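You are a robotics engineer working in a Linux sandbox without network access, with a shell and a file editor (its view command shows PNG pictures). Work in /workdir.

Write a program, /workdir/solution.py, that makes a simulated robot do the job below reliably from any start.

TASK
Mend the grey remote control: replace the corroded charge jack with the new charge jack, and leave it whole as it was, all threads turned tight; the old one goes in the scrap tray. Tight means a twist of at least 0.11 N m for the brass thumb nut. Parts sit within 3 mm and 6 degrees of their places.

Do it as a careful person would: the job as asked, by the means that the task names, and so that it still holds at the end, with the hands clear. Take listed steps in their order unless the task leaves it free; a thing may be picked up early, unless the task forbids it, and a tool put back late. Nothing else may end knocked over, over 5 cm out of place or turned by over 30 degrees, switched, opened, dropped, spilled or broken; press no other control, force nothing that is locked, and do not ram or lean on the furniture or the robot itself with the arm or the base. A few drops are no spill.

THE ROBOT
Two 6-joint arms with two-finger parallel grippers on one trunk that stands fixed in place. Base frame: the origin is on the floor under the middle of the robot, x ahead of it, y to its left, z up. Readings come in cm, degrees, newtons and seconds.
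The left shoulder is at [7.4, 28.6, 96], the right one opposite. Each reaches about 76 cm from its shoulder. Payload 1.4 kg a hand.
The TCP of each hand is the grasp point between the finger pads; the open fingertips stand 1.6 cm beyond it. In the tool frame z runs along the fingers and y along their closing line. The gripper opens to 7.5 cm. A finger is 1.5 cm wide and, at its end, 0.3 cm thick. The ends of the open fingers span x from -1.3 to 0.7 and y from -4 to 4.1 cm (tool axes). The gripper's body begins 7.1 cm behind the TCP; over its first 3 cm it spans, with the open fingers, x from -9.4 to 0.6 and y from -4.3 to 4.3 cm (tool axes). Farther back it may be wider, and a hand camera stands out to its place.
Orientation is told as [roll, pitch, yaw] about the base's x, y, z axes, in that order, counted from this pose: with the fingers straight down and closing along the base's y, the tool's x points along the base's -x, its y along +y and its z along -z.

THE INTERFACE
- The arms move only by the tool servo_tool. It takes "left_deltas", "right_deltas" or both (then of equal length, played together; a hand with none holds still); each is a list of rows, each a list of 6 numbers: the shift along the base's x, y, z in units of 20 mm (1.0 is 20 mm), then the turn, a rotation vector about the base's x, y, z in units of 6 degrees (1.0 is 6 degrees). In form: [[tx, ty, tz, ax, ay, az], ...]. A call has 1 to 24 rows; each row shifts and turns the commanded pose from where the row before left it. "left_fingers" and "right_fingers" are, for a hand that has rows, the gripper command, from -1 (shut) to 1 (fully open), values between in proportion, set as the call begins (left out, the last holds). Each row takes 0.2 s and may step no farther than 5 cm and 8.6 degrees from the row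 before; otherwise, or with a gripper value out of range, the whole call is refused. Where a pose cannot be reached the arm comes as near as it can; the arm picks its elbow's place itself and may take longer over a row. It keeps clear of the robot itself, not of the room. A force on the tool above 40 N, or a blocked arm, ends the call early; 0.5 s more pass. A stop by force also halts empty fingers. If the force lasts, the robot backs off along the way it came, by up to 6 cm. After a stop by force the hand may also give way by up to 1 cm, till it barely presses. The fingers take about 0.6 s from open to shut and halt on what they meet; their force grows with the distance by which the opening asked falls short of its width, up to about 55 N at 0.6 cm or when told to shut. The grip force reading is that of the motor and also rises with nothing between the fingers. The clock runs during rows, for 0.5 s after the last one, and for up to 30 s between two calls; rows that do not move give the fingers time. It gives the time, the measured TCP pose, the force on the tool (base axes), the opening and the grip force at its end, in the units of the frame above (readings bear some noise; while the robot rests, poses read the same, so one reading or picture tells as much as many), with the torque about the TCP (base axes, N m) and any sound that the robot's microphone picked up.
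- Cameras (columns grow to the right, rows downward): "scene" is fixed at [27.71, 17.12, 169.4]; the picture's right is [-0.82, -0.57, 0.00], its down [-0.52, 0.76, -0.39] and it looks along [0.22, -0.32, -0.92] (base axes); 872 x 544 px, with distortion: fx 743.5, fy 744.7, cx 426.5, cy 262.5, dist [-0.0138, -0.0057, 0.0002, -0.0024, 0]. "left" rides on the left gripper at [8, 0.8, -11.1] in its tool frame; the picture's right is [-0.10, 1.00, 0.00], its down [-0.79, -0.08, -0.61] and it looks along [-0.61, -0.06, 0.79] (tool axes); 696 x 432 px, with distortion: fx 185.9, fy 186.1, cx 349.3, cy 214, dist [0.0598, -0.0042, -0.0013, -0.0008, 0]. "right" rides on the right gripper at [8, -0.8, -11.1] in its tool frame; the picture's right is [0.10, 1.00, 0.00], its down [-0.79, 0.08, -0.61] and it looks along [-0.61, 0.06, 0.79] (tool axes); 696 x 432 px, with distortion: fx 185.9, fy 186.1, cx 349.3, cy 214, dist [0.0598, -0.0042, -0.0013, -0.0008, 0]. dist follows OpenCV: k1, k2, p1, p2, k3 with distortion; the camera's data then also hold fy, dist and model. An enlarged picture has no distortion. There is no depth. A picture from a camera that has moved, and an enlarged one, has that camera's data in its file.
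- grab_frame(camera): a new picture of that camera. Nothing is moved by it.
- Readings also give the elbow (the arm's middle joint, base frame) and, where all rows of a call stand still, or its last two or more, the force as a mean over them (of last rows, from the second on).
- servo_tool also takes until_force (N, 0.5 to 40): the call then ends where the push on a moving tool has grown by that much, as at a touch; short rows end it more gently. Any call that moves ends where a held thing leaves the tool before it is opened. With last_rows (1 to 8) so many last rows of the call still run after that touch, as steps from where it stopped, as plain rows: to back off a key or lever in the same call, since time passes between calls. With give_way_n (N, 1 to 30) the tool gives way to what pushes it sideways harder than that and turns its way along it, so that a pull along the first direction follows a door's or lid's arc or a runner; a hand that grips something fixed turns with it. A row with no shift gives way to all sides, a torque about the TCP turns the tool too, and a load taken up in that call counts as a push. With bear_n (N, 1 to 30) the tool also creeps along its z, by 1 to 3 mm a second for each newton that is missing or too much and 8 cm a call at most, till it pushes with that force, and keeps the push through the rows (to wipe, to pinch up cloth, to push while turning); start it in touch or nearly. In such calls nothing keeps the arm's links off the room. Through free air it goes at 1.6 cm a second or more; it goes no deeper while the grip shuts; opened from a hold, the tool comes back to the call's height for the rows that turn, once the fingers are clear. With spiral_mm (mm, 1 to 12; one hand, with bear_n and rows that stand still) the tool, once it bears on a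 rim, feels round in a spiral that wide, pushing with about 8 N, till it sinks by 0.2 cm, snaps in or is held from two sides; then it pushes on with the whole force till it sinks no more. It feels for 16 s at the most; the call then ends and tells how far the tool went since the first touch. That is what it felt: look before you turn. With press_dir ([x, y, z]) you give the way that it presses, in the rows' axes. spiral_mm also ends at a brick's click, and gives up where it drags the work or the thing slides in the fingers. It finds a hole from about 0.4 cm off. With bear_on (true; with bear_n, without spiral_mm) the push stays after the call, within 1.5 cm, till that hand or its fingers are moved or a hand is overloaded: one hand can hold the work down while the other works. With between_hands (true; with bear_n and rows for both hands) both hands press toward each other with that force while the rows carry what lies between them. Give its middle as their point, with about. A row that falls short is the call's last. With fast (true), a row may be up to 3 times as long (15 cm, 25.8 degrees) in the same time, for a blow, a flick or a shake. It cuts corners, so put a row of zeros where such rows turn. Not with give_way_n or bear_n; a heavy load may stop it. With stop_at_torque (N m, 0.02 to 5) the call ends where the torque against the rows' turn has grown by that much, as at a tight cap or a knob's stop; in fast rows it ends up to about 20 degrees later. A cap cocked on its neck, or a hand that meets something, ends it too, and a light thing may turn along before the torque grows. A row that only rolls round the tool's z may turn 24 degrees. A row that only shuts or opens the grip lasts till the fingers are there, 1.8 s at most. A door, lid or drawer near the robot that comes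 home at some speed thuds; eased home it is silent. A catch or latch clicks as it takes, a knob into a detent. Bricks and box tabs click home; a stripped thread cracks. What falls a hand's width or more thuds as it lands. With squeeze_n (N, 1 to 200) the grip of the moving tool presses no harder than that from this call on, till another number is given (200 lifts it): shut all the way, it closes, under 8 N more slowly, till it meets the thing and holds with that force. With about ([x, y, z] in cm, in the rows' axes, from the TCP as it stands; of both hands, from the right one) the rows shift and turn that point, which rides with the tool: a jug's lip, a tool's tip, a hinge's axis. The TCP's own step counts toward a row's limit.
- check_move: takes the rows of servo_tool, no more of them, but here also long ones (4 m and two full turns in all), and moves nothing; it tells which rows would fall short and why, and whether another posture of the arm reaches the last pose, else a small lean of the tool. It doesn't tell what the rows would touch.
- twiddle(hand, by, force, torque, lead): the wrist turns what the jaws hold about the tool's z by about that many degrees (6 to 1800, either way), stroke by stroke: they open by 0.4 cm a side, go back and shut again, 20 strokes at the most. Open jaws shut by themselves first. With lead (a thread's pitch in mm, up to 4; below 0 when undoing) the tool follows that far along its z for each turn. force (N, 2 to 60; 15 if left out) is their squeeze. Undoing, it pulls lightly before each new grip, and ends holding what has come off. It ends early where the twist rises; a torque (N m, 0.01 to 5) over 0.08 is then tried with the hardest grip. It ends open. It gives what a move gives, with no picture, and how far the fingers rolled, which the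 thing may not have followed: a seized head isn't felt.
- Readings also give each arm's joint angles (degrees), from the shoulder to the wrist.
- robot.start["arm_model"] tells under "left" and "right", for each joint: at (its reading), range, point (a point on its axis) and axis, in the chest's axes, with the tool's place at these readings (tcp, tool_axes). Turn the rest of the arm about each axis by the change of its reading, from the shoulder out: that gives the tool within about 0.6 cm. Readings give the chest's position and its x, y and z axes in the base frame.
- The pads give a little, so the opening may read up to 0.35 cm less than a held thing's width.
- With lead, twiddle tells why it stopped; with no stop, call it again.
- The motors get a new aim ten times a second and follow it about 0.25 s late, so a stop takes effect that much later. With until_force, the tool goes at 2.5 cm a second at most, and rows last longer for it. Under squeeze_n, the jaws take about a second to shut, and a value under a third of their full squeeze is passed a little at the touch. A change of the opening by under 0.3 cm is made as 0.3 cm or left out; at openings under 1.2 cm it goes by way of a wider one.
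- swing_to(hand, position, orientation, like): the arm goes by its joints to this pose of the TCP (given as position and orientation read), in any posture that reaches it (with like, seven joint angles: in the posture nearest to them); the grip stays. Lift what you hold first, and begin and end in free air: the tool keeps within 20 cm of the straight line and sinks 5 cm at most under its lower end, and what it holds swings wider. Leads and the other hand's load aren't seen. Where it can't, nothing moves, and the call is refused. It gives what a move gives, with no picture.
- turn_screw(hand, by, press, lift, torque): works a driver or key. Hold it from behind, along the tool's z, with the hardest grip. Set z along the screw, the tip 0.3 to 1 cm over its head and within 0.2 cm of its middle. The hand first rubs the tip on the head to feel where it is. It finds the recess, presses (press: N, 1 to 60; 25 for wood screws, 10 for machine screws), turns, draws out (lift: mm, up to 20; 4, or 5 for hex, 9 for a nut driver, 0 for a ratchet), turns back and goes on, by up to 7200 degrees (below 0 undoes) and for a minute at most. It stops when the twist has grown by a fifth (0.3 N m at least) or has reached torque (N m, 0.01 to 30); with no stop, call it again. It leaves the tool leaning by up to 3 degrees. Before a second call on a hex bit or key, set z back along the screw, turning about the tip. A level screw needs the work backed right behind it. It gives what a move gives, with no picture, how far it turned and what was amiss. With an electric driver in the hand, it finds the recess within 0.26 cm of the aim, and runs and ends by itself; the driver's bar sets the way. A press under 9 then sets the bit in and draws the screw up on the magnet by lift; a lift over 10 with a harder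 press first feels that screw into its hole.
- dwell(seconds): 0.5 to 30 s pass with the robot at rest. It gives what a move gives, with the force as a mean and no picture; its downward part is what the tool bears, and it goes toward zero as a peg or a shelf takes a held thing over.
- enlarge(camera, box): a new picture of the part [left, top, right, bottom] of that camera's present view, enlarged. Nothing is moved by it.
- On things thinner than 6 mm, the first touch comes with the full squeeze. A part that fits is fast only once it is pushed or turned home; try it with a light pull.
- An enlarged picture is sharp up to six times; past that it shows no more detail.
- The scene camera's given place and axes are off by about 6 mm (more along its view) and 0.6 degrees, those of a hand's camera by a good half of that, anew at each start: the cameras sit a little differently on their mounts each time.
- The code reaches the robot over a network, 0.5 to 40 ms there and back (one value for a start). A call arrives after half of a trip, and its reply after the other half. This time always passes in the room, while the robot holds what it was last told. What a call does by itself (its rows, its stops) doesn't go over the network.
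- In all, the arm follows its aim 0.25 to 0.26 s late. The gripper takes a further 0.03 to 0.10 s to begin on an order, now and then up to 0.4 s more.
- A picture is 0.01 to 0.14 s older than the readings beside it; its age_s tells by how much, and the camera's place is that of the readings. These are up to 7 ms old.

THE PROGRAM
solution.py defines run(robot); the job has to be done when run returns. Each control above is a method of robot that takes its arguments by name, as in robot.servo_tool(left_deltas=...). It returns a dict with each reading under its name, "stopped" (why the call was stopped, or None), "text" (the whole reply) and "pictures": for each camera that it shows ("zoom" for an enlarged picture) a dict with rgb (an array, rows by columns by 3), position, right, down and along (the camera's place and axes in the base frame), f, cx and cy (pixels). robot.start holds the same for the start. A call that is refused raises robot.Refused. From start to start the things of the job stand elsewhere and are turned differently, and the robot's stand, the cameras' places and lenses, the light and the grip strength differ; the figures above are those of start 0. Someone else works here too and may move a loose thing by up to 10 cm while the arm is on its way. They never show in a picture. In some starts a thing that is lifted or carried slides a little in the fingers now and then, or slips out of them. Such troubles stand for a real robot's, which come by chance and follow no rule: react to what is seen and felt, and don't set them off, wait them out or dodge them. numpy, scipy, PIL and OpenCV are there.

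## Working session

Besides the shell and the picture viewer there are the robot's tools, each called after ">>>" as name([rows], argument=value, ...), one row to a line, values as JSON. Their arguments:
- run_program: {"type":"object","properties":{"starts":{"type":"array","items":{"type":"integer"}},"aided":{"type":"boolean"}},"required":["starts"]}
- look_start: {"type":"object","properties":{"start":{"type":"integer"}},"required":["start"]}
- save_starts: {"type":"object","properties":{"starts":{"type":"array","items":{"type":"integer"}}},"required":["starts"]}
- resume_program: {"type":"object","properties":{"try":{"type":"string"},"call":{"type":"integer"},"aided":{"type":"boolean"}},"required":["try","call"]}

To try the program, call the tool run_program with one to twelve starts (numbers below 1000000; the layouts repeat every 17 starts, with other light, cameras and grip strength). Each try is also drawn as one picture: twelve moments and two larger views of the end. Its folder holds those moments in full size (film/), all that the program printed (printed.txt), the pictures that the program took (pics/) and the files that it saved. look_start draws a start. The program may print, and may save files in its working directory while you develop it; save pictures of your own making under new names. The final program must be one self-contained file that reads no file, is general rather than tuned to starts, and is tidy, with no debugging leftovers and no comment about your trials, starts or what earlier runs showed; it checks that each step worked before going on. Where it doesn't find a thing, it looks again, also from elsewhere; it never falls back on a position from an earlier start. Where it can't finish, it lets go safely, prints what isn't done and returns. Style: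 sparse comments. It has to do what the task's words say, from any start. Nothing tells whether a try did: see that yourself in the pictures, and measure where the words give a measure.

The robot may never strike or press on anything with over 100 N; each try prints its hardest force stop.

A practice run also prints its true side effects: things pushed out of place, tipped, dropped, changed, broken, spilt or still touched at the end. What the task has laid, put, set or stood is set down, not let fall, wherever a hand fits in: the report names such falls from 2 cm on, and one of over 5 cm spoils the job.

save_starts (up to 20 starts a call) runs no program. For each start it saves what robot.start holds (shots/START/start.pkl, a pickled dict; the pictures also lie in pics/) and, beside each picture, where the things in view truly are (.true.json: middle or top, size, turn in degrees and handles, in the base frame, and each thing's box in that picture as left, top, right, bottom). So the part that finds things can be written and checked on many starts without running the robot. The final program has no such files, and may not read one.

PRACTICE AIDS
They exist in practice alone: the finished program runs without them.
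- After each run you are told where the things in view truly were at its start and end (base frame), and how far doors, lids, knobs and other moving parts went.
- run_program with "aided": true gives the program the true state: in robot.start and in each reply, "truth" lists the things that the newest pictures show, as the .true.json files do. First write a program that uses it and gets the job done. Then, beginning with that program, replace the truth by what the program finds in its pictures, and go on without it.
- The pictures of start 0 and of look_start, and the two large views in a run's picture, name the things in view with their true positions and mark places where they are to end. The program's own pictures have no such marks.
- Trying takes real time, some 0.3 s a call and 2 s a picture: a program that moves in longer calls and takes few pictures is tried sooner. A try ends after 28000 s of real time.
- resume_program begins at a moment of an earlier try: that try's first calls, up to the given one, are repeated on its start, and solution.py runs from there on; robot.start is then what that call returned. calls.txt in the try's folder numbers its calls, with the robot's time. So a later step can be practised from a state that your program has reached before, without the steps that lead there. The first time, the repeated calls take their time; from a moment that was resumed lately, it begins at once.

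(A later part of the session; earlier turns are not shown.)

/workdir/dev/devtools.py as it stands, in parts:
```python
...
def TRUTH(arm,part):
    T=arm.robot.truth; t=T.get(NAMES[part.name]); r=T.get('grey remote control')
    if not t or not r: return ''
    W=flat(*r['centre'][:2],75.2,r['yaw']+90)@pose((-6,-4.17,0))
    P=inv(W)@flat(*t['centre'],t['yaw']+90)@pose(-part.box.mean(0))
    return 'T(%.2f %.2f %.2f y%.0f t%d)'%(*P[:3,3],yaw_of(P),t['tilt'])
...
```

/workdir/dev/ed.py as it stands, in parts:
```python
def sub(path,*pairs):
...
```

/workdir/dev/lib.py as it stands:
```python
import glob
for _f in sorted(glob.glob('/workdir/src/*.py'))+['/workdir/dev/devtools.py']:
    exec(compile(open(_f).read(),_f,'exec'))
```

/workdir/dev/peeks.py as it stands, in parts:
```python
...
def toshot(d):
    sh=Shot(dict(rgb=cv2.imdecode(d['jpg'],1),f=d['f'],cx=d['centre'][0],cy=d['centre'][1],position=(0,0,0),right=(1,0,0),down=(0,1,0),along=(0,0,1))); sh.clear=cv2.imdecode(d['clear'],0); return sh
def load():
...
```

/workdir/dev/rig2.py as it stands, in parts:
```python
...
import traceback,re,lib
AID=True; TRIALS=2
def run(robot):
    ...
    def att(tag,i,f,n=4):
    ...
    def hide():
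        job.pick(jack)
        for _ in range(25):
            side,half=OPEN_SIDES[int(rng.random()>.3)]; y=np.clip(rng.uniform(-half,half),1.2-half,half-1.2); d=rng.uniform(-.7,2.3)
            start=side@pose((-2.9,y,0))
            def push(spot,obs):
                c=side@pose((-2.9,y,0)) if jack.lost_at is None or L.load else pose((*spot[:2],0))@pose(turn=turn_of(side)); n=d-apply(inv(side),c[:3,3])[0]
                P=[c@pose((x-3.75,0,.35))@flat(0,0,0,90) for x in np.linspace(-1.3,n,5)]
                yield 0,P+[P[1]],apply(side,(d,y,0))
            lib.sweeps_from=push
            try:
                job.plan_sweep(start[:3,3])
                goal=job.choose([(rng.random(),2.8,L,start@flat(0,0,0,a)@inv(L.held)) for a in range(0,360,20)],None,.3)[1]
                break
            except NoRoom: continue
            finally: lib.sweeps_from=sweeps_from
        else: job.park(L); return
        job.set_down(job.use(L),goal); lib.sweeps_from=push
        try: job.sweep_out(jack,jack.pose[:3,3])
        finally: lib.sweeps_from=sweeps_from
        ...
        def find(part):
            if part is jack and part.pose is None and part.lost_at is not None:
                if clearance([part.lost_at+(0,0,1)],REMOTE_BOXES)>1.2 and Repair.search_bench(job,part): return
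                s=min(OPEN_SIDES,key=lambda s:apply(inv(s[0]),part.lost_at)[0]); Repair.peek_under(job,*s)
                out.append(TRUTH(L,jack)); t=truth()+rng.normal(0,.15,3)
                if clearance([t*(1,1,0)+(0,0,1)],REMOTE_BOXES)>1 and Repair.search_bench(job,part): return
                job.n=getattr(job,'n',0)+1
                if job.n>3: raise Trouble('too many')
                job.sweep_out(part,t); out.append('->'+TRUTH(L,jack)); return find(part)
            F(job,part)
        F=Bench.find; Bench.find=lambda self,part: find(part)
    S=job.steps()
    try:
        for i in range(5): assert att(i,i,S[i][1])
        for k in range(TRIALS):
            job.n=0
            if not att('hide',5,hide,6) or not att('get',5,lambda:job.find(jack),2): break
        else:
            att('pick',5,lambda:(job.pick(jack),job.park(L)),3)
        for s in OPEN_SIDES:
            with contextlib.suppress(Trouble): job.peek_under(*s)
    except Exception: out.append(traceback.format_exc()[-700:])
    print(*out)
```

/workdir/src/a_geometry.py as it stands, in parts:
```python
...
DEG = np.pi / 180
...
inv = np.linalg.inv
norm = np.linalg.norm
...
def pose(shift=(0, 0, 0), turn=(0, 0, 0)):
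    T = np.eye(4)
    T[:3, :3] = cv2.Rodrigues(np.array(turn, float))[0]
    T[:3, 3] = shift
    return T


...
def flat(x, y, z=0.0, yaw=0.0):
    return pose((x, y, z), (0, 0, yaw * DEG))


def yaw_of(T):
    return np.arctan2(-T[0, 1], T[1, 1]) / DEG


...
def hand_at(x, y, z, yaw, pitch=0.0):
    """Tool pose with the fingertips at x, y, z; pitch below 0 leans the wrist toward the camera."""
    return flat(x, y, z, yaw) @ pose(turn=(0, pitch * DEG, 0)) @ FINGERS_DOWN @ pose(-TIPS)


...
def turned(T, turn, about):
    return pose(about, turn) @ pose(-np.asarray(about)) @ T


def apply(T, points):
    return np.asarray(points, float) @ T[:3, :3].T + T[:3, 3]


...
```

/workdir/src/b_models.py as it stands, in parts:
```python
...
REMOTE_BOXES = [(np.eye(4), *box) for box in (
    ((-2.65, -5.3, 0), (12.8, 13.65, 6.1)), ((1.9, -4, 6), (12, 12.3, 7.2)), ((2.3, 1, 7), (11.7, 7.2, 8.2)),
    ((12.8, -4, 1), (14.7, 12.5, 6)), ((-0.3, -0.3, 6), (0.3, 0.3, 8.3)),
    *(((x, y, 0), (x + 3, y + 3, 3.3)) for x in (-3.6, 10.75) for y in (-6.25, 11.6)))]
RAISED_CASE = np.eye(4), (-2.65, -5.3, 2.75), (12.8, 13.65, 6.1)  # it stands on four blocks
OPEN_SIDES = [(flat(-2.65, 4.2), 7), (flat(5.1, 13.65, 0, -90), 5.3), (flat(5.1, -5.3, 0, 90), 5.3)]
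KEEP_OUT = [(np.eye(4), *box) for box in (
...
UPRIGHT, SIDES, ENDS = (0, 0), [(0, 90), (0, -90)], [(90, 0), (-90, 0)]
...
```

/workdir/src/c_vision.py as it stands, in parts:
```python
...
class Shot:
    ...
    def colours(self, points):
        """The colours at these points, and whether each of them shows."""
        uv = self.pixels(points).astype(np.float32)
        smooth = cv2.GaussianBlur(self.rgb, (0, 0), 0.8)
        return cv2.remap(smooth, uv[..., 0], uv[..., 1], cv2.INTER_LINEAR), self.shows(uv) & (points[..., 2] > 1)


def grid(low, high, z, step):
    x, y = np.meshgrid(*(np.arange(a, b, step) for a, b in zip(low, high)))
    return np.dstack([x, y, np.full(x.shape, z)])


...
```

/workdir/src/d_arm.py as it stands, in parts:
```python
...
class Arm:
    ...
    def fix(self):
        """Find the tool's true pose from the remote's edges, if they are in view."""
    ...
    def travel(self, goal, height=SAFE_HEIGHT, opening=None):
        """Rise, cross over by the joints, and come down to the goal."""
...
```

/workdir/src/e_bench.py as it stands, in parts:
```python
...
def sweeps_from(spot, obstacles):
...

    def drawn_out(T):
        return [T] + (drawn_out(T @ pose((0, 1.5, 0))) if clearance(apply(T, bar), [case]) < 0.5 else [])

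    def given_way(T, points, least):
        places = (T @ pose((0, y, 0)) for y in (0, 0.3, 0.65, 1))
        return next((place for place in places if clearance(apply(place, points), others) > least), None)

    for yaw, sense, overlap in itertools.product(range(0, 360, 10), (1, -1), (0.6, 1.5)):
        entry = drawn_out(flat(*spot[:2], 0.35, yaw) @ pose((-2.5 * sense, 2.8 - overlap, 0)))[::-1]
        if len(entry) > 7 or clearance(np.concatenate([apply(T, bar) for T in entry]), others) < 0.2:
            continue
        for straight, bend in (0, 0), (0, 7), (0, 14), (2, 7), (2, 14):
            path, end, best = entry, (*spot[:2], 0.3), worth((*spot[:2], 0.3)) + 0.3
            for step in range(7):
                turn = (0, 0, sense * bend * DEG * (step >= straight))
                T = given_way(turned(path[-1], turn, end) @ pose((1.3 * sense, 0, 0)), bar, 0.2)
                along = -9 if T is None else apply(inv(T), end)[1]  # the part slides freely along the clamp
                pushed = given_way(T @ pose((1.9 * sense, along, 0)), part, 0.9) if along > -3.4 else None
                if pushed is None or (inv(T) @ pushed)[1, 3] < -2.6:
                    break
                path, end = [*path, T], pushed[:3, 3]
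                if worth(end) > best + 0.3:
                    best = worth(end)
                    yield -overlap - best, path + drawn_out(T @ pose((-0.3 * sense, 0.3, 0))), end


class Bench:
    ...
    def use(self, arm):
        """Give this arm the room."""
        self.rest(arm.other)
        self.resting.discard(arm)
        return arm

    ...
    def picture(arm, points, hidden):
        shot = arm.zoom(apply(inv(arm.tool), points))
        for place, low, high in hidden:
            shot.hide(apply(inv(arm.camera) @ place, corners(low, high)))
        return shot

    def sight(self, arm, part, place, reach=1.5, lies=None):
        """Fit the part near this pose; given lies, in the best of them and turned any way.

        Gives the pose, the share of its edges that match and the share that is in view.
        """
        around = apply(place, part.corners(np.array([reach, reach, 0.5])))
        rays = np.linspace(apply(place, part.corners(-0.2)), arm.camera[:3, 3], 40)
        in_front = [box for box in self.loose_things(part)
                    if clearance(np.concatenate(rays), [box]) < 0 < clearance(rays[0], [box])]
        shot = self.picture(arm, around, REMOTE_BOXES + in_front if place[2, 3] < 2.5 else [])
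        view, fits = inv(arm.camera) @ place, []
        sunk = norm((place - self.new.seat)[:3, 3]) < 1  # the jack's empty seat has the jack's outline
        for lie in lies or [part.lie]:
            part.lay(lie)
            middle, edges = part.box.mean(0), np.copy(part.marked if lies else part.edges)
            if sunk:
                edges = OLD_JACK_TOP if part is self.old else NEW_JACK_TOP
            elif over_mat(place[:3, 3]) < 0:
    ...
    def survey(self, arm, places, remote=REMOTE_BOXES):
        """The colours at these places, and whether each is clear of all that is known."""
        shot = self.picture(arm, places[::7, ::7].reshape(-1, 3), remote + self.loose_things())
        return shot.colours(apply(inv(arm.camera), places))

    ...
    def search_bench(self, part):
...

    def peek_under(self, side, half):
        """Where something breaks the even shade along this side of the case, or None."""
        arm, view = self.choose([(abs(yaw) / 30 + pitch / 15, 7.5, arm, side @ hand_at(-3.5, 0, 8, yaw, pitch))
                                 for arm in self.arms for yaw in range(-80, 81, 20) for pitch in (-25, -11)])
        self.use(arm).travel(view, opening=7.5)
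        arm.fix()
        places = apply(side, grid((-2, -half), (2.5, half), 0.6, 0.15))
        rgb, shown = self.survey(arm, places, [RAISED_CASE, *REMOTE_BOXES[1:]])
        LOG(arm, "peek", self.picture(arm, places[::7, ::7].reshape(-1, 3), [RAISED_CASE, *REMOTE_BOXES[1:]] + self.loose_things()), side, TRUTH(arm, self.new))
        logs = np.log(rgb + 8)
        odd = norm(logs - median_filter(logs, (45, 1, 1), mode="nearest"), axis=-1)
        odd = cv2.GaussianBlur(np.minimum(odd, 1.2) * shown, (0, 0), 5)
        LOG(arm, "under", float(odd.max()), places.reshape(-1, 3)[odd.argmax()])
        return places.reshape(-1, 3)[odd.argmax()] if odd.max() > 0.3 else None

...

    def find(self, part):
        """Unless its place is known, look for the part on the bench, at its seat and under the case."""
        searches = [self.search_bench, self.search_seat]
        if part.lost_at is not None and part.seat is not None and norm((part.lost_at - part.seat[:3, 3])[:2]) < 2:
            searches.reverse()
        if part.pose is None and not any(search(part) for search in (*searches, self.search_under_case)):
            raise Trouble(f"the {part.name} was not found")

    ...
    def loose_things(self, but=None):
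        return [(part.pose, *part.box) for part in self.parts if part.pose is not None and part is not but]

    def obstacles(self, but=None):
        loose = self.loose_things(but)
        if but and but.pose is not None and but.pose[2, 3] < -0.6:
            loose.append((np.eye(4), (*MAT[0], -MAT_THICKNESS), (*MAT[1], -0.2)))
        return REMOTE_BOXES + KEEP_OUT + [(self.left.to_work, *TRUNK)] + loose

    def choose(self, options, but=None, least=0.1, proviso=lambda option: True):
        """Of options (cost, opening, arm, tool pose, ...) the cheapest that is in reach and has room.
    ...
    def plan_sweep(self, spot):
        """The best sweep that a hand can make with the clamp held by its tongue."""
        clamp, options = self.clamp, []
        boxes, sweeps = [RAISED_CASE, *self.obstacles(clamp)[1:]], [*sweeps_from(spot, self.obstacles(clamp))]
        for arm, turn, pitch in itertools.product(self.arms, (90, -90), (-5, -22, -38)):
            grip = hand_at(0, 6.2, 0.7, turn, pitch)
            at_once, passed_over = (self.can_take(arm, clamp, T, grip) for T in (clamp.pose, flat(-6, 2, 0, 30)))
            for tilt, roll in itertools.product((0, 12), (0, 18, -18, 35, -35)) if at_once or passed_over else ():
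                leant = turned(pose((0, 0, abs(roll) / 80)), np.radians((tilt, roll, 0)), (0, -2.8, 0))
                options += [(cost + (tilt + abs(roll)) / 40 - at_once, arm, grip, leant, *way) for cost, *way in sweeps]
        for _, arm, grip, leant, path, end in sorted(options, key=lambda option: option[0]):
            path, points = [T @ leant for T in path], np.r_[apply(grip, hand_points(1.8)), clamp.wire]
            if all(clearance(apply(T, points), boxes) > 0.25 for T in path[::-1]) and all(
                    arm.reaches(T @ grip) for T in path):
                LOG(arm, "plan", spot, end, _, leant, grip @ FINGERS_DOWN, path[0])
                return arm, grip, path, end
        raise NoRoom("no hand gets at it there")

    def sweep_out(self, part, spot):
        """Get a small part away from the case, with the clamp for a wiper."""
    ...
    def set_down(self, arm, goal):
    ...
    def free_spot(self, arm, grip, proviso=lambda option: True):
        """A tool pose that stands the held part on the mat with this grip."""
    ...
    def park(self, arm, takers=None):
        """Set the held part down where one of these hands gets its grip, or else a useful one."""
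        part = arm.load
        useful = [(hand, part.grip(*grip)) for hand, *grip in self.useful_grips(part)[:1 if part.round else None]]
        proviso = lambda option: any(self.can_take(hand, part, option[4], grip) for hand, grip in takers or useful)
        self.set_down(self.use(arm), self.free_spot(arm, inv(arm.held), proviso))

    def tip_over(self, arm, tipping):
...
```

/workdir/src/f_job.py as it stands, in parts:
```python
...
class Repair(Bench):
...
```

View /tmp/k.png

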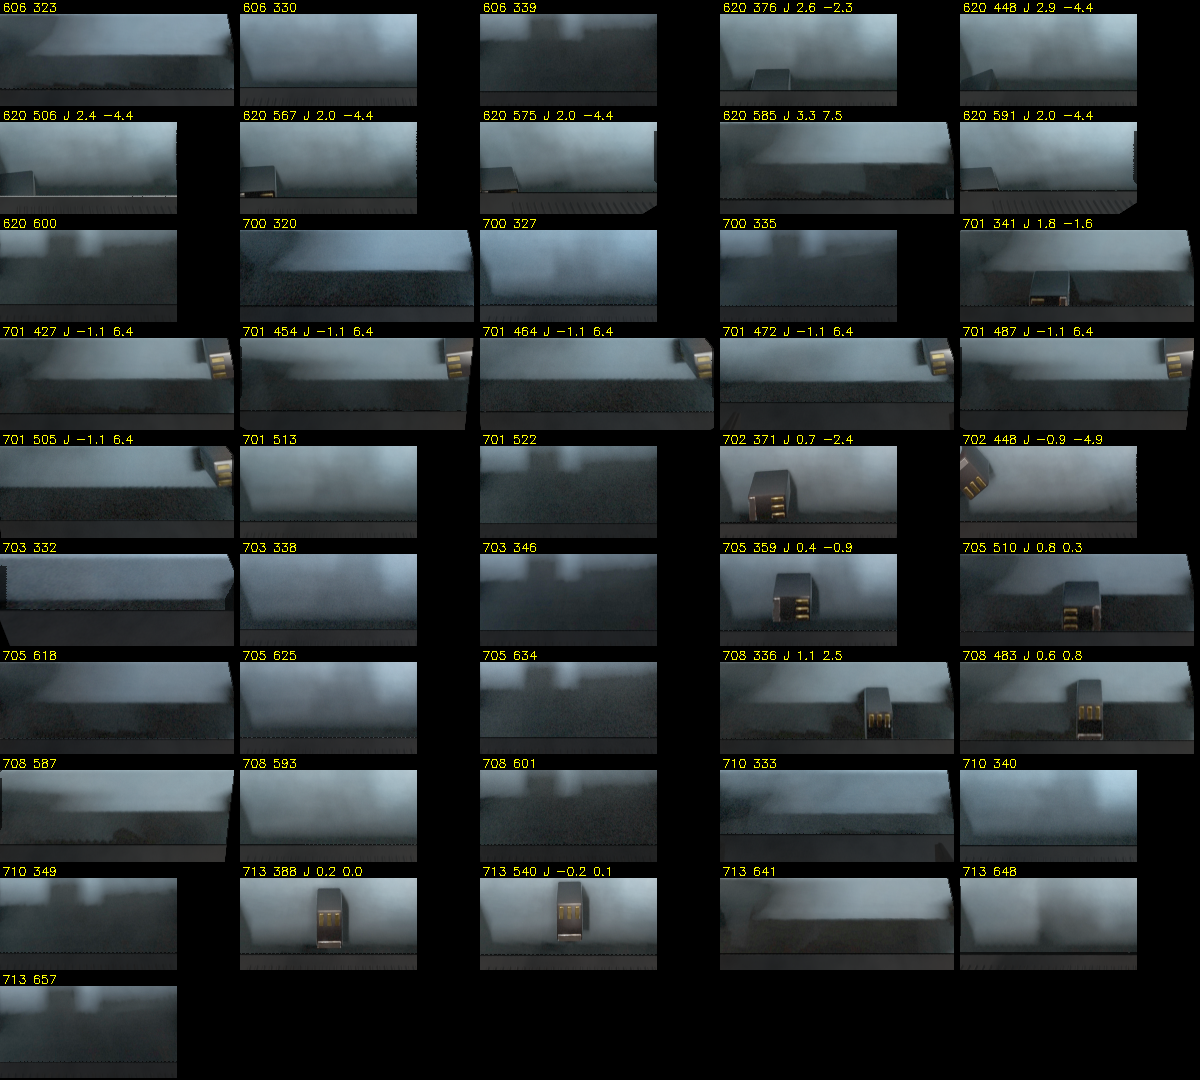

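```bash
cd /workdir && cat > /tmp/det.py <<'EOF'
import sys; sys.path.insert(0,'/workdir/dev')
from peeks import *
D=pickle.load(open('/workdir/dev/peeks.pkl','rb'))
def det(d,side,half,mode):
    places=apply(side,grid((-2.4,-half-.5),(3,half+.5),0.8,0.07)); rgb,shown=toshot(d).colours(apply(inv(d['tool']@d['mount']),places))
    shown=cv2.erode(shown.astype(np.uint8),np.ones((mode[3],mode[3]),np.uint8))
    logs=np.log(cv2.GaussianBlur(rgb,(0,0),mode[0])+mode[1])
    edge=norm(np.diff(logs,2,axis=0,prepend=logs[:1],append=logs[-1:]),axis=-1)*shown
    odd=cv2.GaussianBlur(np.clip(edge-mode[2]*np.median(edge[shown>0]),0,mode[4]),(0,0),9)
    return odd.max()*100,apply(inv(side),places.reshape(-1,3)[odd.argmax()])[:2]
for mode in [(1,8,3,9,.1),(1,20,3,9,.1),(1.3,20,4,9,.04),(1,20,5,13,.04),(1.5,12,5,13,.02)]:
    pos,neg=[],[]
    for run,d,(side,half),t in D:
        loc=apply(inv(side),t[:3])[:2] if t else np.array([9,9]); v,p=det(d,side,half,mode)
        if abs(loc[1])<half+.3 and -3<loc[0]<4: pos.append('%.1f:%.2f(%.1f,%.1f)'%(loc[0],v,*(p-loc)))
        else: neg.append((round(v,2),run[-3:],d['n']))
    print(mode,*sorted(pos),'\nNEG',[(float(a),b,c) for a,b,c in sorted(neg)[-6:]])
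EOF
python /tmp/det.py
```

```text
(1, 8, 3, 9, 0.1) -0.2:5.38(0.1,0.4) -0.9:4.31(1.1,0.6) -1.1:3.23(0.3,-1.1) -1.1:3.27(0.0,-1.3) -1.1:3.42(0.1,-1.1) -1.1:3.48(0.1,-1.1) -1.1:3.51(0.1,-1.1) -1.1:4.14(0.1,-1.1) 0.2:5.83(0.1,0.6) 0.4:4.67(0.3,1.0) 0.6:4.77(0.2,0.1) 0.7:5.28(0.3,1.2) 0.8:3.42(0.3,0.8) 1.1:5.05(0.0,-0.2) 1.8:2.93(-0.4,1.2) 2.0:1.07(-1.0,1.1) 2.0:1.29(-1.0,1.2) 2.0:2.35(-0.8,1.3) 2.4:1.76(-1.1,1.1) 2.6:1.27(-1.1,1.2) 2.9:1.52(-1.9,-0.1) 
NEG [(0.949999988079071, '710', 333), (0.9599999785423279, '708', 593), (1.190000057220459, '713', 648), (1.309999942779541, '700', 327), (1.3200000524520874, '606', 330), (1.3200000524520874, '701', 513)]
(1, 20, 3, 9, 0.1) -0.2:4.72(-0.0,0.5) -0.9:3.52(1.0,0.6) -1.1:2.65(0.4,-0.9) -1.1:2.69(0.3,-1.0) -1.1:3.08(0.1,-1.1) -1.1:3.17(0.2,-1.0) -1.1:3.21(0.1,-1.1) -1.1:3.54(0.1,-1.1) 0.2:4.93(0.0,0.6) 0.4:3.70(0.2,1.0) 0.6:3.73(0.1,0.2) 0.7:4.44(0.1,1.2) 0.8:2.87(0.2,0.9) 1.1:4.12(-0.1,-0.2) 1.8:2.29(-0.4,1.1) 2.0:0.81(-1.1,1.1) 2.0:0.96(-1.0,1.2) 2.0:1.92(-0.8,1.3) 2.4:1.38(-1.1,1.1) 2.6:1.05(-1.1,1.2) 2.9:1.03(-1.9,-0.1) 
NEG [(0.5099999904632568, '703', 338), (0.6299999952316284, '708', 593), (0.7699999809265137, '713', 648), (0.8600000143051147, '700', 327), (0.8600000143051147, '701', 513), (0.8899999856948853, '606', 330)]
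(1.3, 20, 4, 9, 0.04) -0.2:2.27(-0.0,0.5) -0.9:1.81(1.0,0.6) -1.1:1.59(0.2,-1.1) -1.1:1.64(0.0,-1.3) -1.1:1.66(0.0,-1.1) -1.1:1.66(0.1,-1.1) -1.1:1.68(0.1,-1.1) -1.1:1.91(0.1,-1.1) 0.2:2.41(0.1,0.6) 0.4:1.91(0.3,1.0) 0.6:1.93(0.1,0.1) 0.7:2.18(0.2,1.2) 0.8:1.37(0.2,0.8) 1.1:2.00(-0.1,-0.2) 1.8:1.14(-0.4,1.2) 2.0:0.52(-1.1,1.1) 2.0:0.61(-1.0,1.2) 2.0:1.02(-0.8,1.3) 2.4:0.71(-1.1,1.1) 2.6:0.60(-1.7,-2.3) 2.9:0.71(-2.0,-0.1) 
NEG [(0.4000000059604645, '705', 625), (0.5299999713897705, '708', 593), (0.6100000143051147, '713', 648), (0.6600000262260437, '701', 513), (0.6700000166893005, '606', 330), (0.6899999976158142, '700', 327)]
(1, 20, 5, 13, 0.04) -0.2:2.28(-0.0,0.5) -0.9:1.68(1.0,0.6) -1.1:1.16(0.4,-1.0) -1.1:1.26(0.1,-1.1) -1.1:1.41(0.0,-1.1) -1.1:1.46(0.1,-1.1) -1.1:1.47(0.1,-1.1) -1.1:1.65(0.1,-1.1) 0.2:2.32(0.1,0.6) 0.4:1.71(0.2,1.0) 0.6:1.73(0.0,0.1) 0.7:2.09(0.1,1.2) 0.8:1.21(0.2,0.9) 1.1:1.82(-0.1,-0.1) 1.8:0.96(-0.6,1.2) 2.0:0.43(-1.1,1.1) 2.0:0.49(-1.0,1.1) 2.0:0.90(-0.9,1.3) 2.4:0.63(-1.1,1.1) 2.6:0.42(-1.6,-2.2) 2.9:0.55(-1.9,0.0) 
NEG [(0.20999999344348907, '710', 340), (0.33000001311302185, '708', 593), (0.4300000071525574, '713', 648), (0.44999998807907104, '700', 327), (0.5099999904632568, '701', 513), (0.5199999809265137, '606', 330)]
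(1.5, 12, 5, 13, 0.02) -0.2:1.25(-0.0,0.5) -0.9:1.05(1.0,0.6) -1.1:0.94(-0.1,-1.3) -1.1:0.96(0.0,-1.3) -1.1:0.99(-0.1,-1.3) -1.1:1.00(0.0,-1.1) -1.1:1.01(0.1,-1.1) -1.1:1.11(0.0,-1.3) 0.2:1.36(0.1,0.6) 0.4:1.15(0.4,0.9) 0.6:1.14(0.1,-0.0) 0.7:1.23(0.3,1.2) 0.8:0.82(0.2,0.8) 1.1:1.12(-0.1,-0.2) 1.8:0.63(-0.5,1.3) 2.0:0.35(-1.1,1.1) 2.0:0.40(-1.0,1.1) 2.0:0.57(-0.9,1.3) 2.4:0.39(-1.2,1.1) 2.6:0.39(-1.6,-2.2) 2.9:0.44(-1.9,0.0) 
NEG [(0.33000001311302185, '705', 625), (0.3700000047683716, '708', 593), (0.4000000059604645, '701', 513), (0.4099999964237213, '606', 330), (0.41999998688697815, '713', 648), (0.44999998807907104, '700', 327)]
```

```bash
cd /workdir && cat > /tmp/det2.py <<'EOF'
import sys; sys.path.insert(0,'/workdir/dev')
from peeks import *
import lib
D=pickle.load(open('/workdir/dev/peeks.pkl','rb'))
class R: start=pickle.load(open('/workdir/shots/100/start.pkl','rb'))
job=Repair(R())
for p in job.parts: p.pose=None
lib.LOG=lambda *a:0; lib.TRUTH=lambda *a:''; lib.REMOTE_BOXES=[RAISED_CASE,*REMOTE_BOXES[1:]]
class A:
    def zoom(s,pts): return toshot(s.d)
def det(d,side,half,mode=(1,20,5,13,.04)):
    places=apply(side,grid((-2.4,-half-.5),(3,half+.5),0.8,0.07)); rgb,shown=toshot(d).colours(apply(inv(d['tool']@d['mount']),places))
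    shown=cv2.erode(shown.astype(np.uint8),np.ones((mode[3],mode[3]),np.uint8))
    logs=np.log(cv2.GaussianBlur(rgb,(0,0),mode[0])+mode[1])
    edge=norm(np.diff(logs,2,axis=0,prepend=logs[:1],append=logs[-1:]),axis=-1)*shown
    odd=cv2.GaussianBlur(np.clip(edge-mode[2]*np.median(edge[shown>0]),0,mode[4]),(0,0),9)
    return odd.max()*100,places.reshape(-1,3)[odd.argmax()]
for run,d,(side,half),t in D:
    loc=apply(inv(side),t[:3])[:2] if t else np.array([9,9]); v,p=det(d,side,half)
    a=A(); a.d=d; a.tool=d['tool']; a.camera=d['tool']@d['mount']
    P,share,shown=job.sight(a,job.new,flat(*p[:2]),2,[UPRIGHT])
    there=abs(loc[1])<half+.3 and -3<loc[0]<4
    if there or share>.4: print(run[-3:],d['n'],'%.2f'%v,'share %.2f %.2f'%(share,shown),'depth %.1f'%loc[0] if there else 'EMPTY',(P[:3,3]-t[:3]).round(1) if there else '',round((yaw_of(P)-t[3]+180)%360-180) if there else '')
EOF
python /tmp/det2.py
```

```text
620 376 0.42 share 0.00 0.12 depth 2.6 [-3.3  0.8  0.1] -70
620 448 0.55 share 0.14 0.47 depth 2.9 [0.2 1.5 0. ] -89
620 506 0.63 share 0.00 0.28 depth 2.4 [0.4 0.1 0.2] -95
620 567 0.90 share 0.00 0.26 depth 2.0 [ 0.9 -0.3  0.1] -67
620 575 0.49 share 0.00 0.17 depth 2.0 [0.1 0.2 0.2] 180
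620 591 0.43 share 0.00 0.13 depth 2.0 [0.1 0.1 0.1] 0
701 341 0.96 share 0.53 0.45 depth 1.8 [ 0.3 -0.  -0.3] -1
701 427 1.41 share 0.61 0.61 depth -1.1 [-0.1  0.1  0.1] 1
701 454 1.46 share 0.79 0.62 depth -1.1 [-0.   0.1  0.1] 0
701 464 1.26 share 0.00 0.57 depth -1.1 [-0.1  0.   0.2] 0
701 472 1.65 share 0.65 0.61 depth -1.1 [-0.   0.1  0. ] 0
701 487 1.47 share 0.83 0.62 depth -1.1 [-0.   0.1  0. ] 0
701 505 1.16 share 0.64 0.58 depth -1.1 [-0.1  0.   0.1] 0
702 371 2.09 share 0.45 1.00 depth 0.7 [ 0.  -0.2 -0.1] 0
702 448 1.68 share 0.58 0.84 depth -0.9 [ 0.  -0.3 -0.3] 0
705 359 1.71 share 0.61 1.00 depth 0.4 [-0.1 -0.2 -0.2] 0
705 510 1.21 share 0.36 1.00 depth 0.8 [ 0.3 -0.  -0.2] -1
708 336 1.82 share 0.53 0.67 depth 1.1 [ 0.2  0.  -0.2] 1
708 483 1.73 share 0.61 0.87 depth 0.6 [ 0.2 -0.  -0.2] 0
713 388 2.32 share 0.82 1.00 depth 0.2 [ 0. -0.  0.] 0
713 540 2.28 share 0.83 1.00 depth -0.2 [-0.1  0.   0.1] 0
```

```bash
cd /workdir && python - <<'EOF'
import sys; sys.path.insert(0,'dev')
from ed import sub
sub('src/b_models.py',
"RAISED_CASE = np.eye(4), (-2.65, -5.3, 2.75), (12.8, 13.65, 6.1)  # it stands on four blocks\n",
"HOLLOW_REMOTE = [(np.eye(4), (-2.65, -5.3, 2.75), (12.8, 13.65, 6.1)), *REMOTE_BOXES[1:]]  # it stands on four blocks\n")
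sub('src/e_bench.py',
"REMOTE_BOXES + in_front if","HOLLOW_REMOTE + in_front if",
("    def peek_under(self, side, half):","    def find(self, part):"),
'''    def peek_under(self, part, side, half):
        """How sharply something breaks the soft shade along this side of the case, and where."""
        arm, view = self.choose([(abs(yaw) / 30 + pitch / 15, 7.5, arm, side @ hand_at(-3.5, 0, 8, yaw, pitch))
                                 for arm in self.arms for yaw in range(-80, 81, 20) for pitch in (-25, -11)])
        self.use(arm).travel(view, opening=7.5)
        arm.fix()
        places = apply(side, grid((-2.4, -half - 0.5), (3, half + 0.5), 0.8, 0.07))
        rgb, shown = self.survey(arm, places, HOLLOW_REMOTE)
        LOG(arm, "peek", self.picture(arm, places[::7, ::7].reshape(-1, 3), HOLLOW_REMOTE + self.loose_things()), side, TRUTH(arm, self.new))
        shown = cv2.erode(shown.astype(np.uint8), np.ones((13, 13), np.uint8))[1:-1] > 0
        edges = norm(np.diff(np.log(cv2.GaussianBlur(rgb, (0, 0), 1) + 20), 2, axis=0), axis=-1) * shown
        sharp = cv2.GaussianBlur(np.clip(edges - 5 * np.median(edges[shown]), 0, 0.04) / 0.04, (0, 0), 9)
        x, y, _ = places[1:-1].reshape(-1, 3)[sharp.argmax()]
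        LOG(arm, "under", float(sharp.max()), x, y)
        return sharp.max(), self.sight(arm, part, flat(x, y), 2, [UPRIGHT])[0][:3, 3]

    def search_under_case(self, part):
        sharpest, spot = 0.12, None
        for side in () if part.long else OPEN_SIDES:
            with contextlib.suppress(NoRoom):
                sharpness, place = self.peek_under(part, *side)
                if sharpness > sharpest:
                    sharpest, spot = sharpness, place
        if spot is not None:
            self.sweep_out(part, spot)
        return spot is not None and self.search_bench(part)

''',
"[RAISED_CASE, *self.obstacles(clamp)[1:]]","[HOLLOW_REMOTE[0], *self.obstacles(clamp)[1:]]",
"""                turn = (0, 0, sense * bend * DEG * (step >= straight))
                T = given_way(turned(path[-1], turn, end) @ pose((1.3 * sense, 0, 0)), bar, 0.2)
                along = -9 if T is None else apply(inv(T), end)[1]  # the part slides freely along the clamp
""","""                turn = bend * DEG * (step >= straight)
                T = given_way(turned(path[-1], (0, 0, sense * turn), end) @ pose((1.3 * sense, -turn, 0)), bar, 0.2)
                along = -9 if T is None else apply(inv(T), end)[1] - turn  # in a bend the part slides toward the end
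""",
"yield -overlap - best, path","yield step / 8 - overlap - best, path",
"(1, -1), (0.6, 1.5)):","(1, -1), (0.7, 1.7)):",
"""        self.set_down(self.use(arm), self.free_spot(arm, inv(arm.held), proviso))
""","""        try:
            goal = self.free_spot(arm, inv(arm.held), proviso)
        except NoRoom:
            goal = self.free_spot(arm, inv(arm.held))
        self.set_down(self.use(arm), goal)
""")
EOF
grep -n RAISED src/*.py; sed -i 's/Repair.peek_under(job,\*s)/Repair.peek_under(job,jack,*s)/; s/job.peek_under(\*s)/job.peek_under(jack,*s)/' dev/rig2.py; cat dev/ed.py
(time (python dev/cover.py 1.5 0 4 > /tmp/c0.txt & python dev/cover.py 1.5 1 4 > /tmp/c1.txt; wait)) 2>&1 | grep real; cat /tmp/c0.txt /tmp/c1.txt
```

```text
def sub(path,*pairs):
    p='/workdir/src/'+path if '/' not in path else path; s=open(p).read()
    for a,b in zip(pairs[::2],pairs[1::2]):
        if isinstance(a,tuple):
            i=s.index(a[0]); j=s.index(a[1],i+1) if a[1] else len(s); s=s[:i]+b+s[j:]
        else:
            assert s.count(a)==1,(s.count(a),a); s=s.replace(a,b)
    open(p,'w').write(s)
real	5m2.048s
-9 -0.7 {'none': 1, 'sgrip': 10}
-0.7 1 {'none': 3, 'ssgrip': 1, 'sgrip': 22}
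1 2.5 {'snone': 1, 'sssgrip': 1, 'sgrip': 4}
2.5 4 {}
4 9 {}
[(8, 4.1, 12.2, 'snone'), (10, 12.8, 9.0, 'none'), (10, 1.3, 13.0, 'none'), (11, 14.2, 10.2, 'none'), (16, 2.9, 13.2, 'none')]
-9 -0.7 {'sgrip': 4, 'none': 6}
-0.7 1 {'sgrip': 19, 'none': 3, 'ssgrip': 3}
1 2.5 {'sgrip': 4, 'none': 2, 'sssgrip': 1}
2.5 4 {}
4 9 {}
[(6, 15.3, 13.1, 'none'), (6, 13.1, 9.1, 'none'), (8, 1.5, 13.4, 'none'), (10, 15.5, 13.6, 'none'), (10, 14.1, 10.1, 'none'), (10, 15.9, 10.9, 'none'), (10, 11.7, 9.4, 'none'), (11, 15.0, 9.8, 'none'), (11, 1.1, 13.1, 'none'), (13, 2.7, 12.2, 'none'), (14, 1.0, 14.7, 'none')]
```

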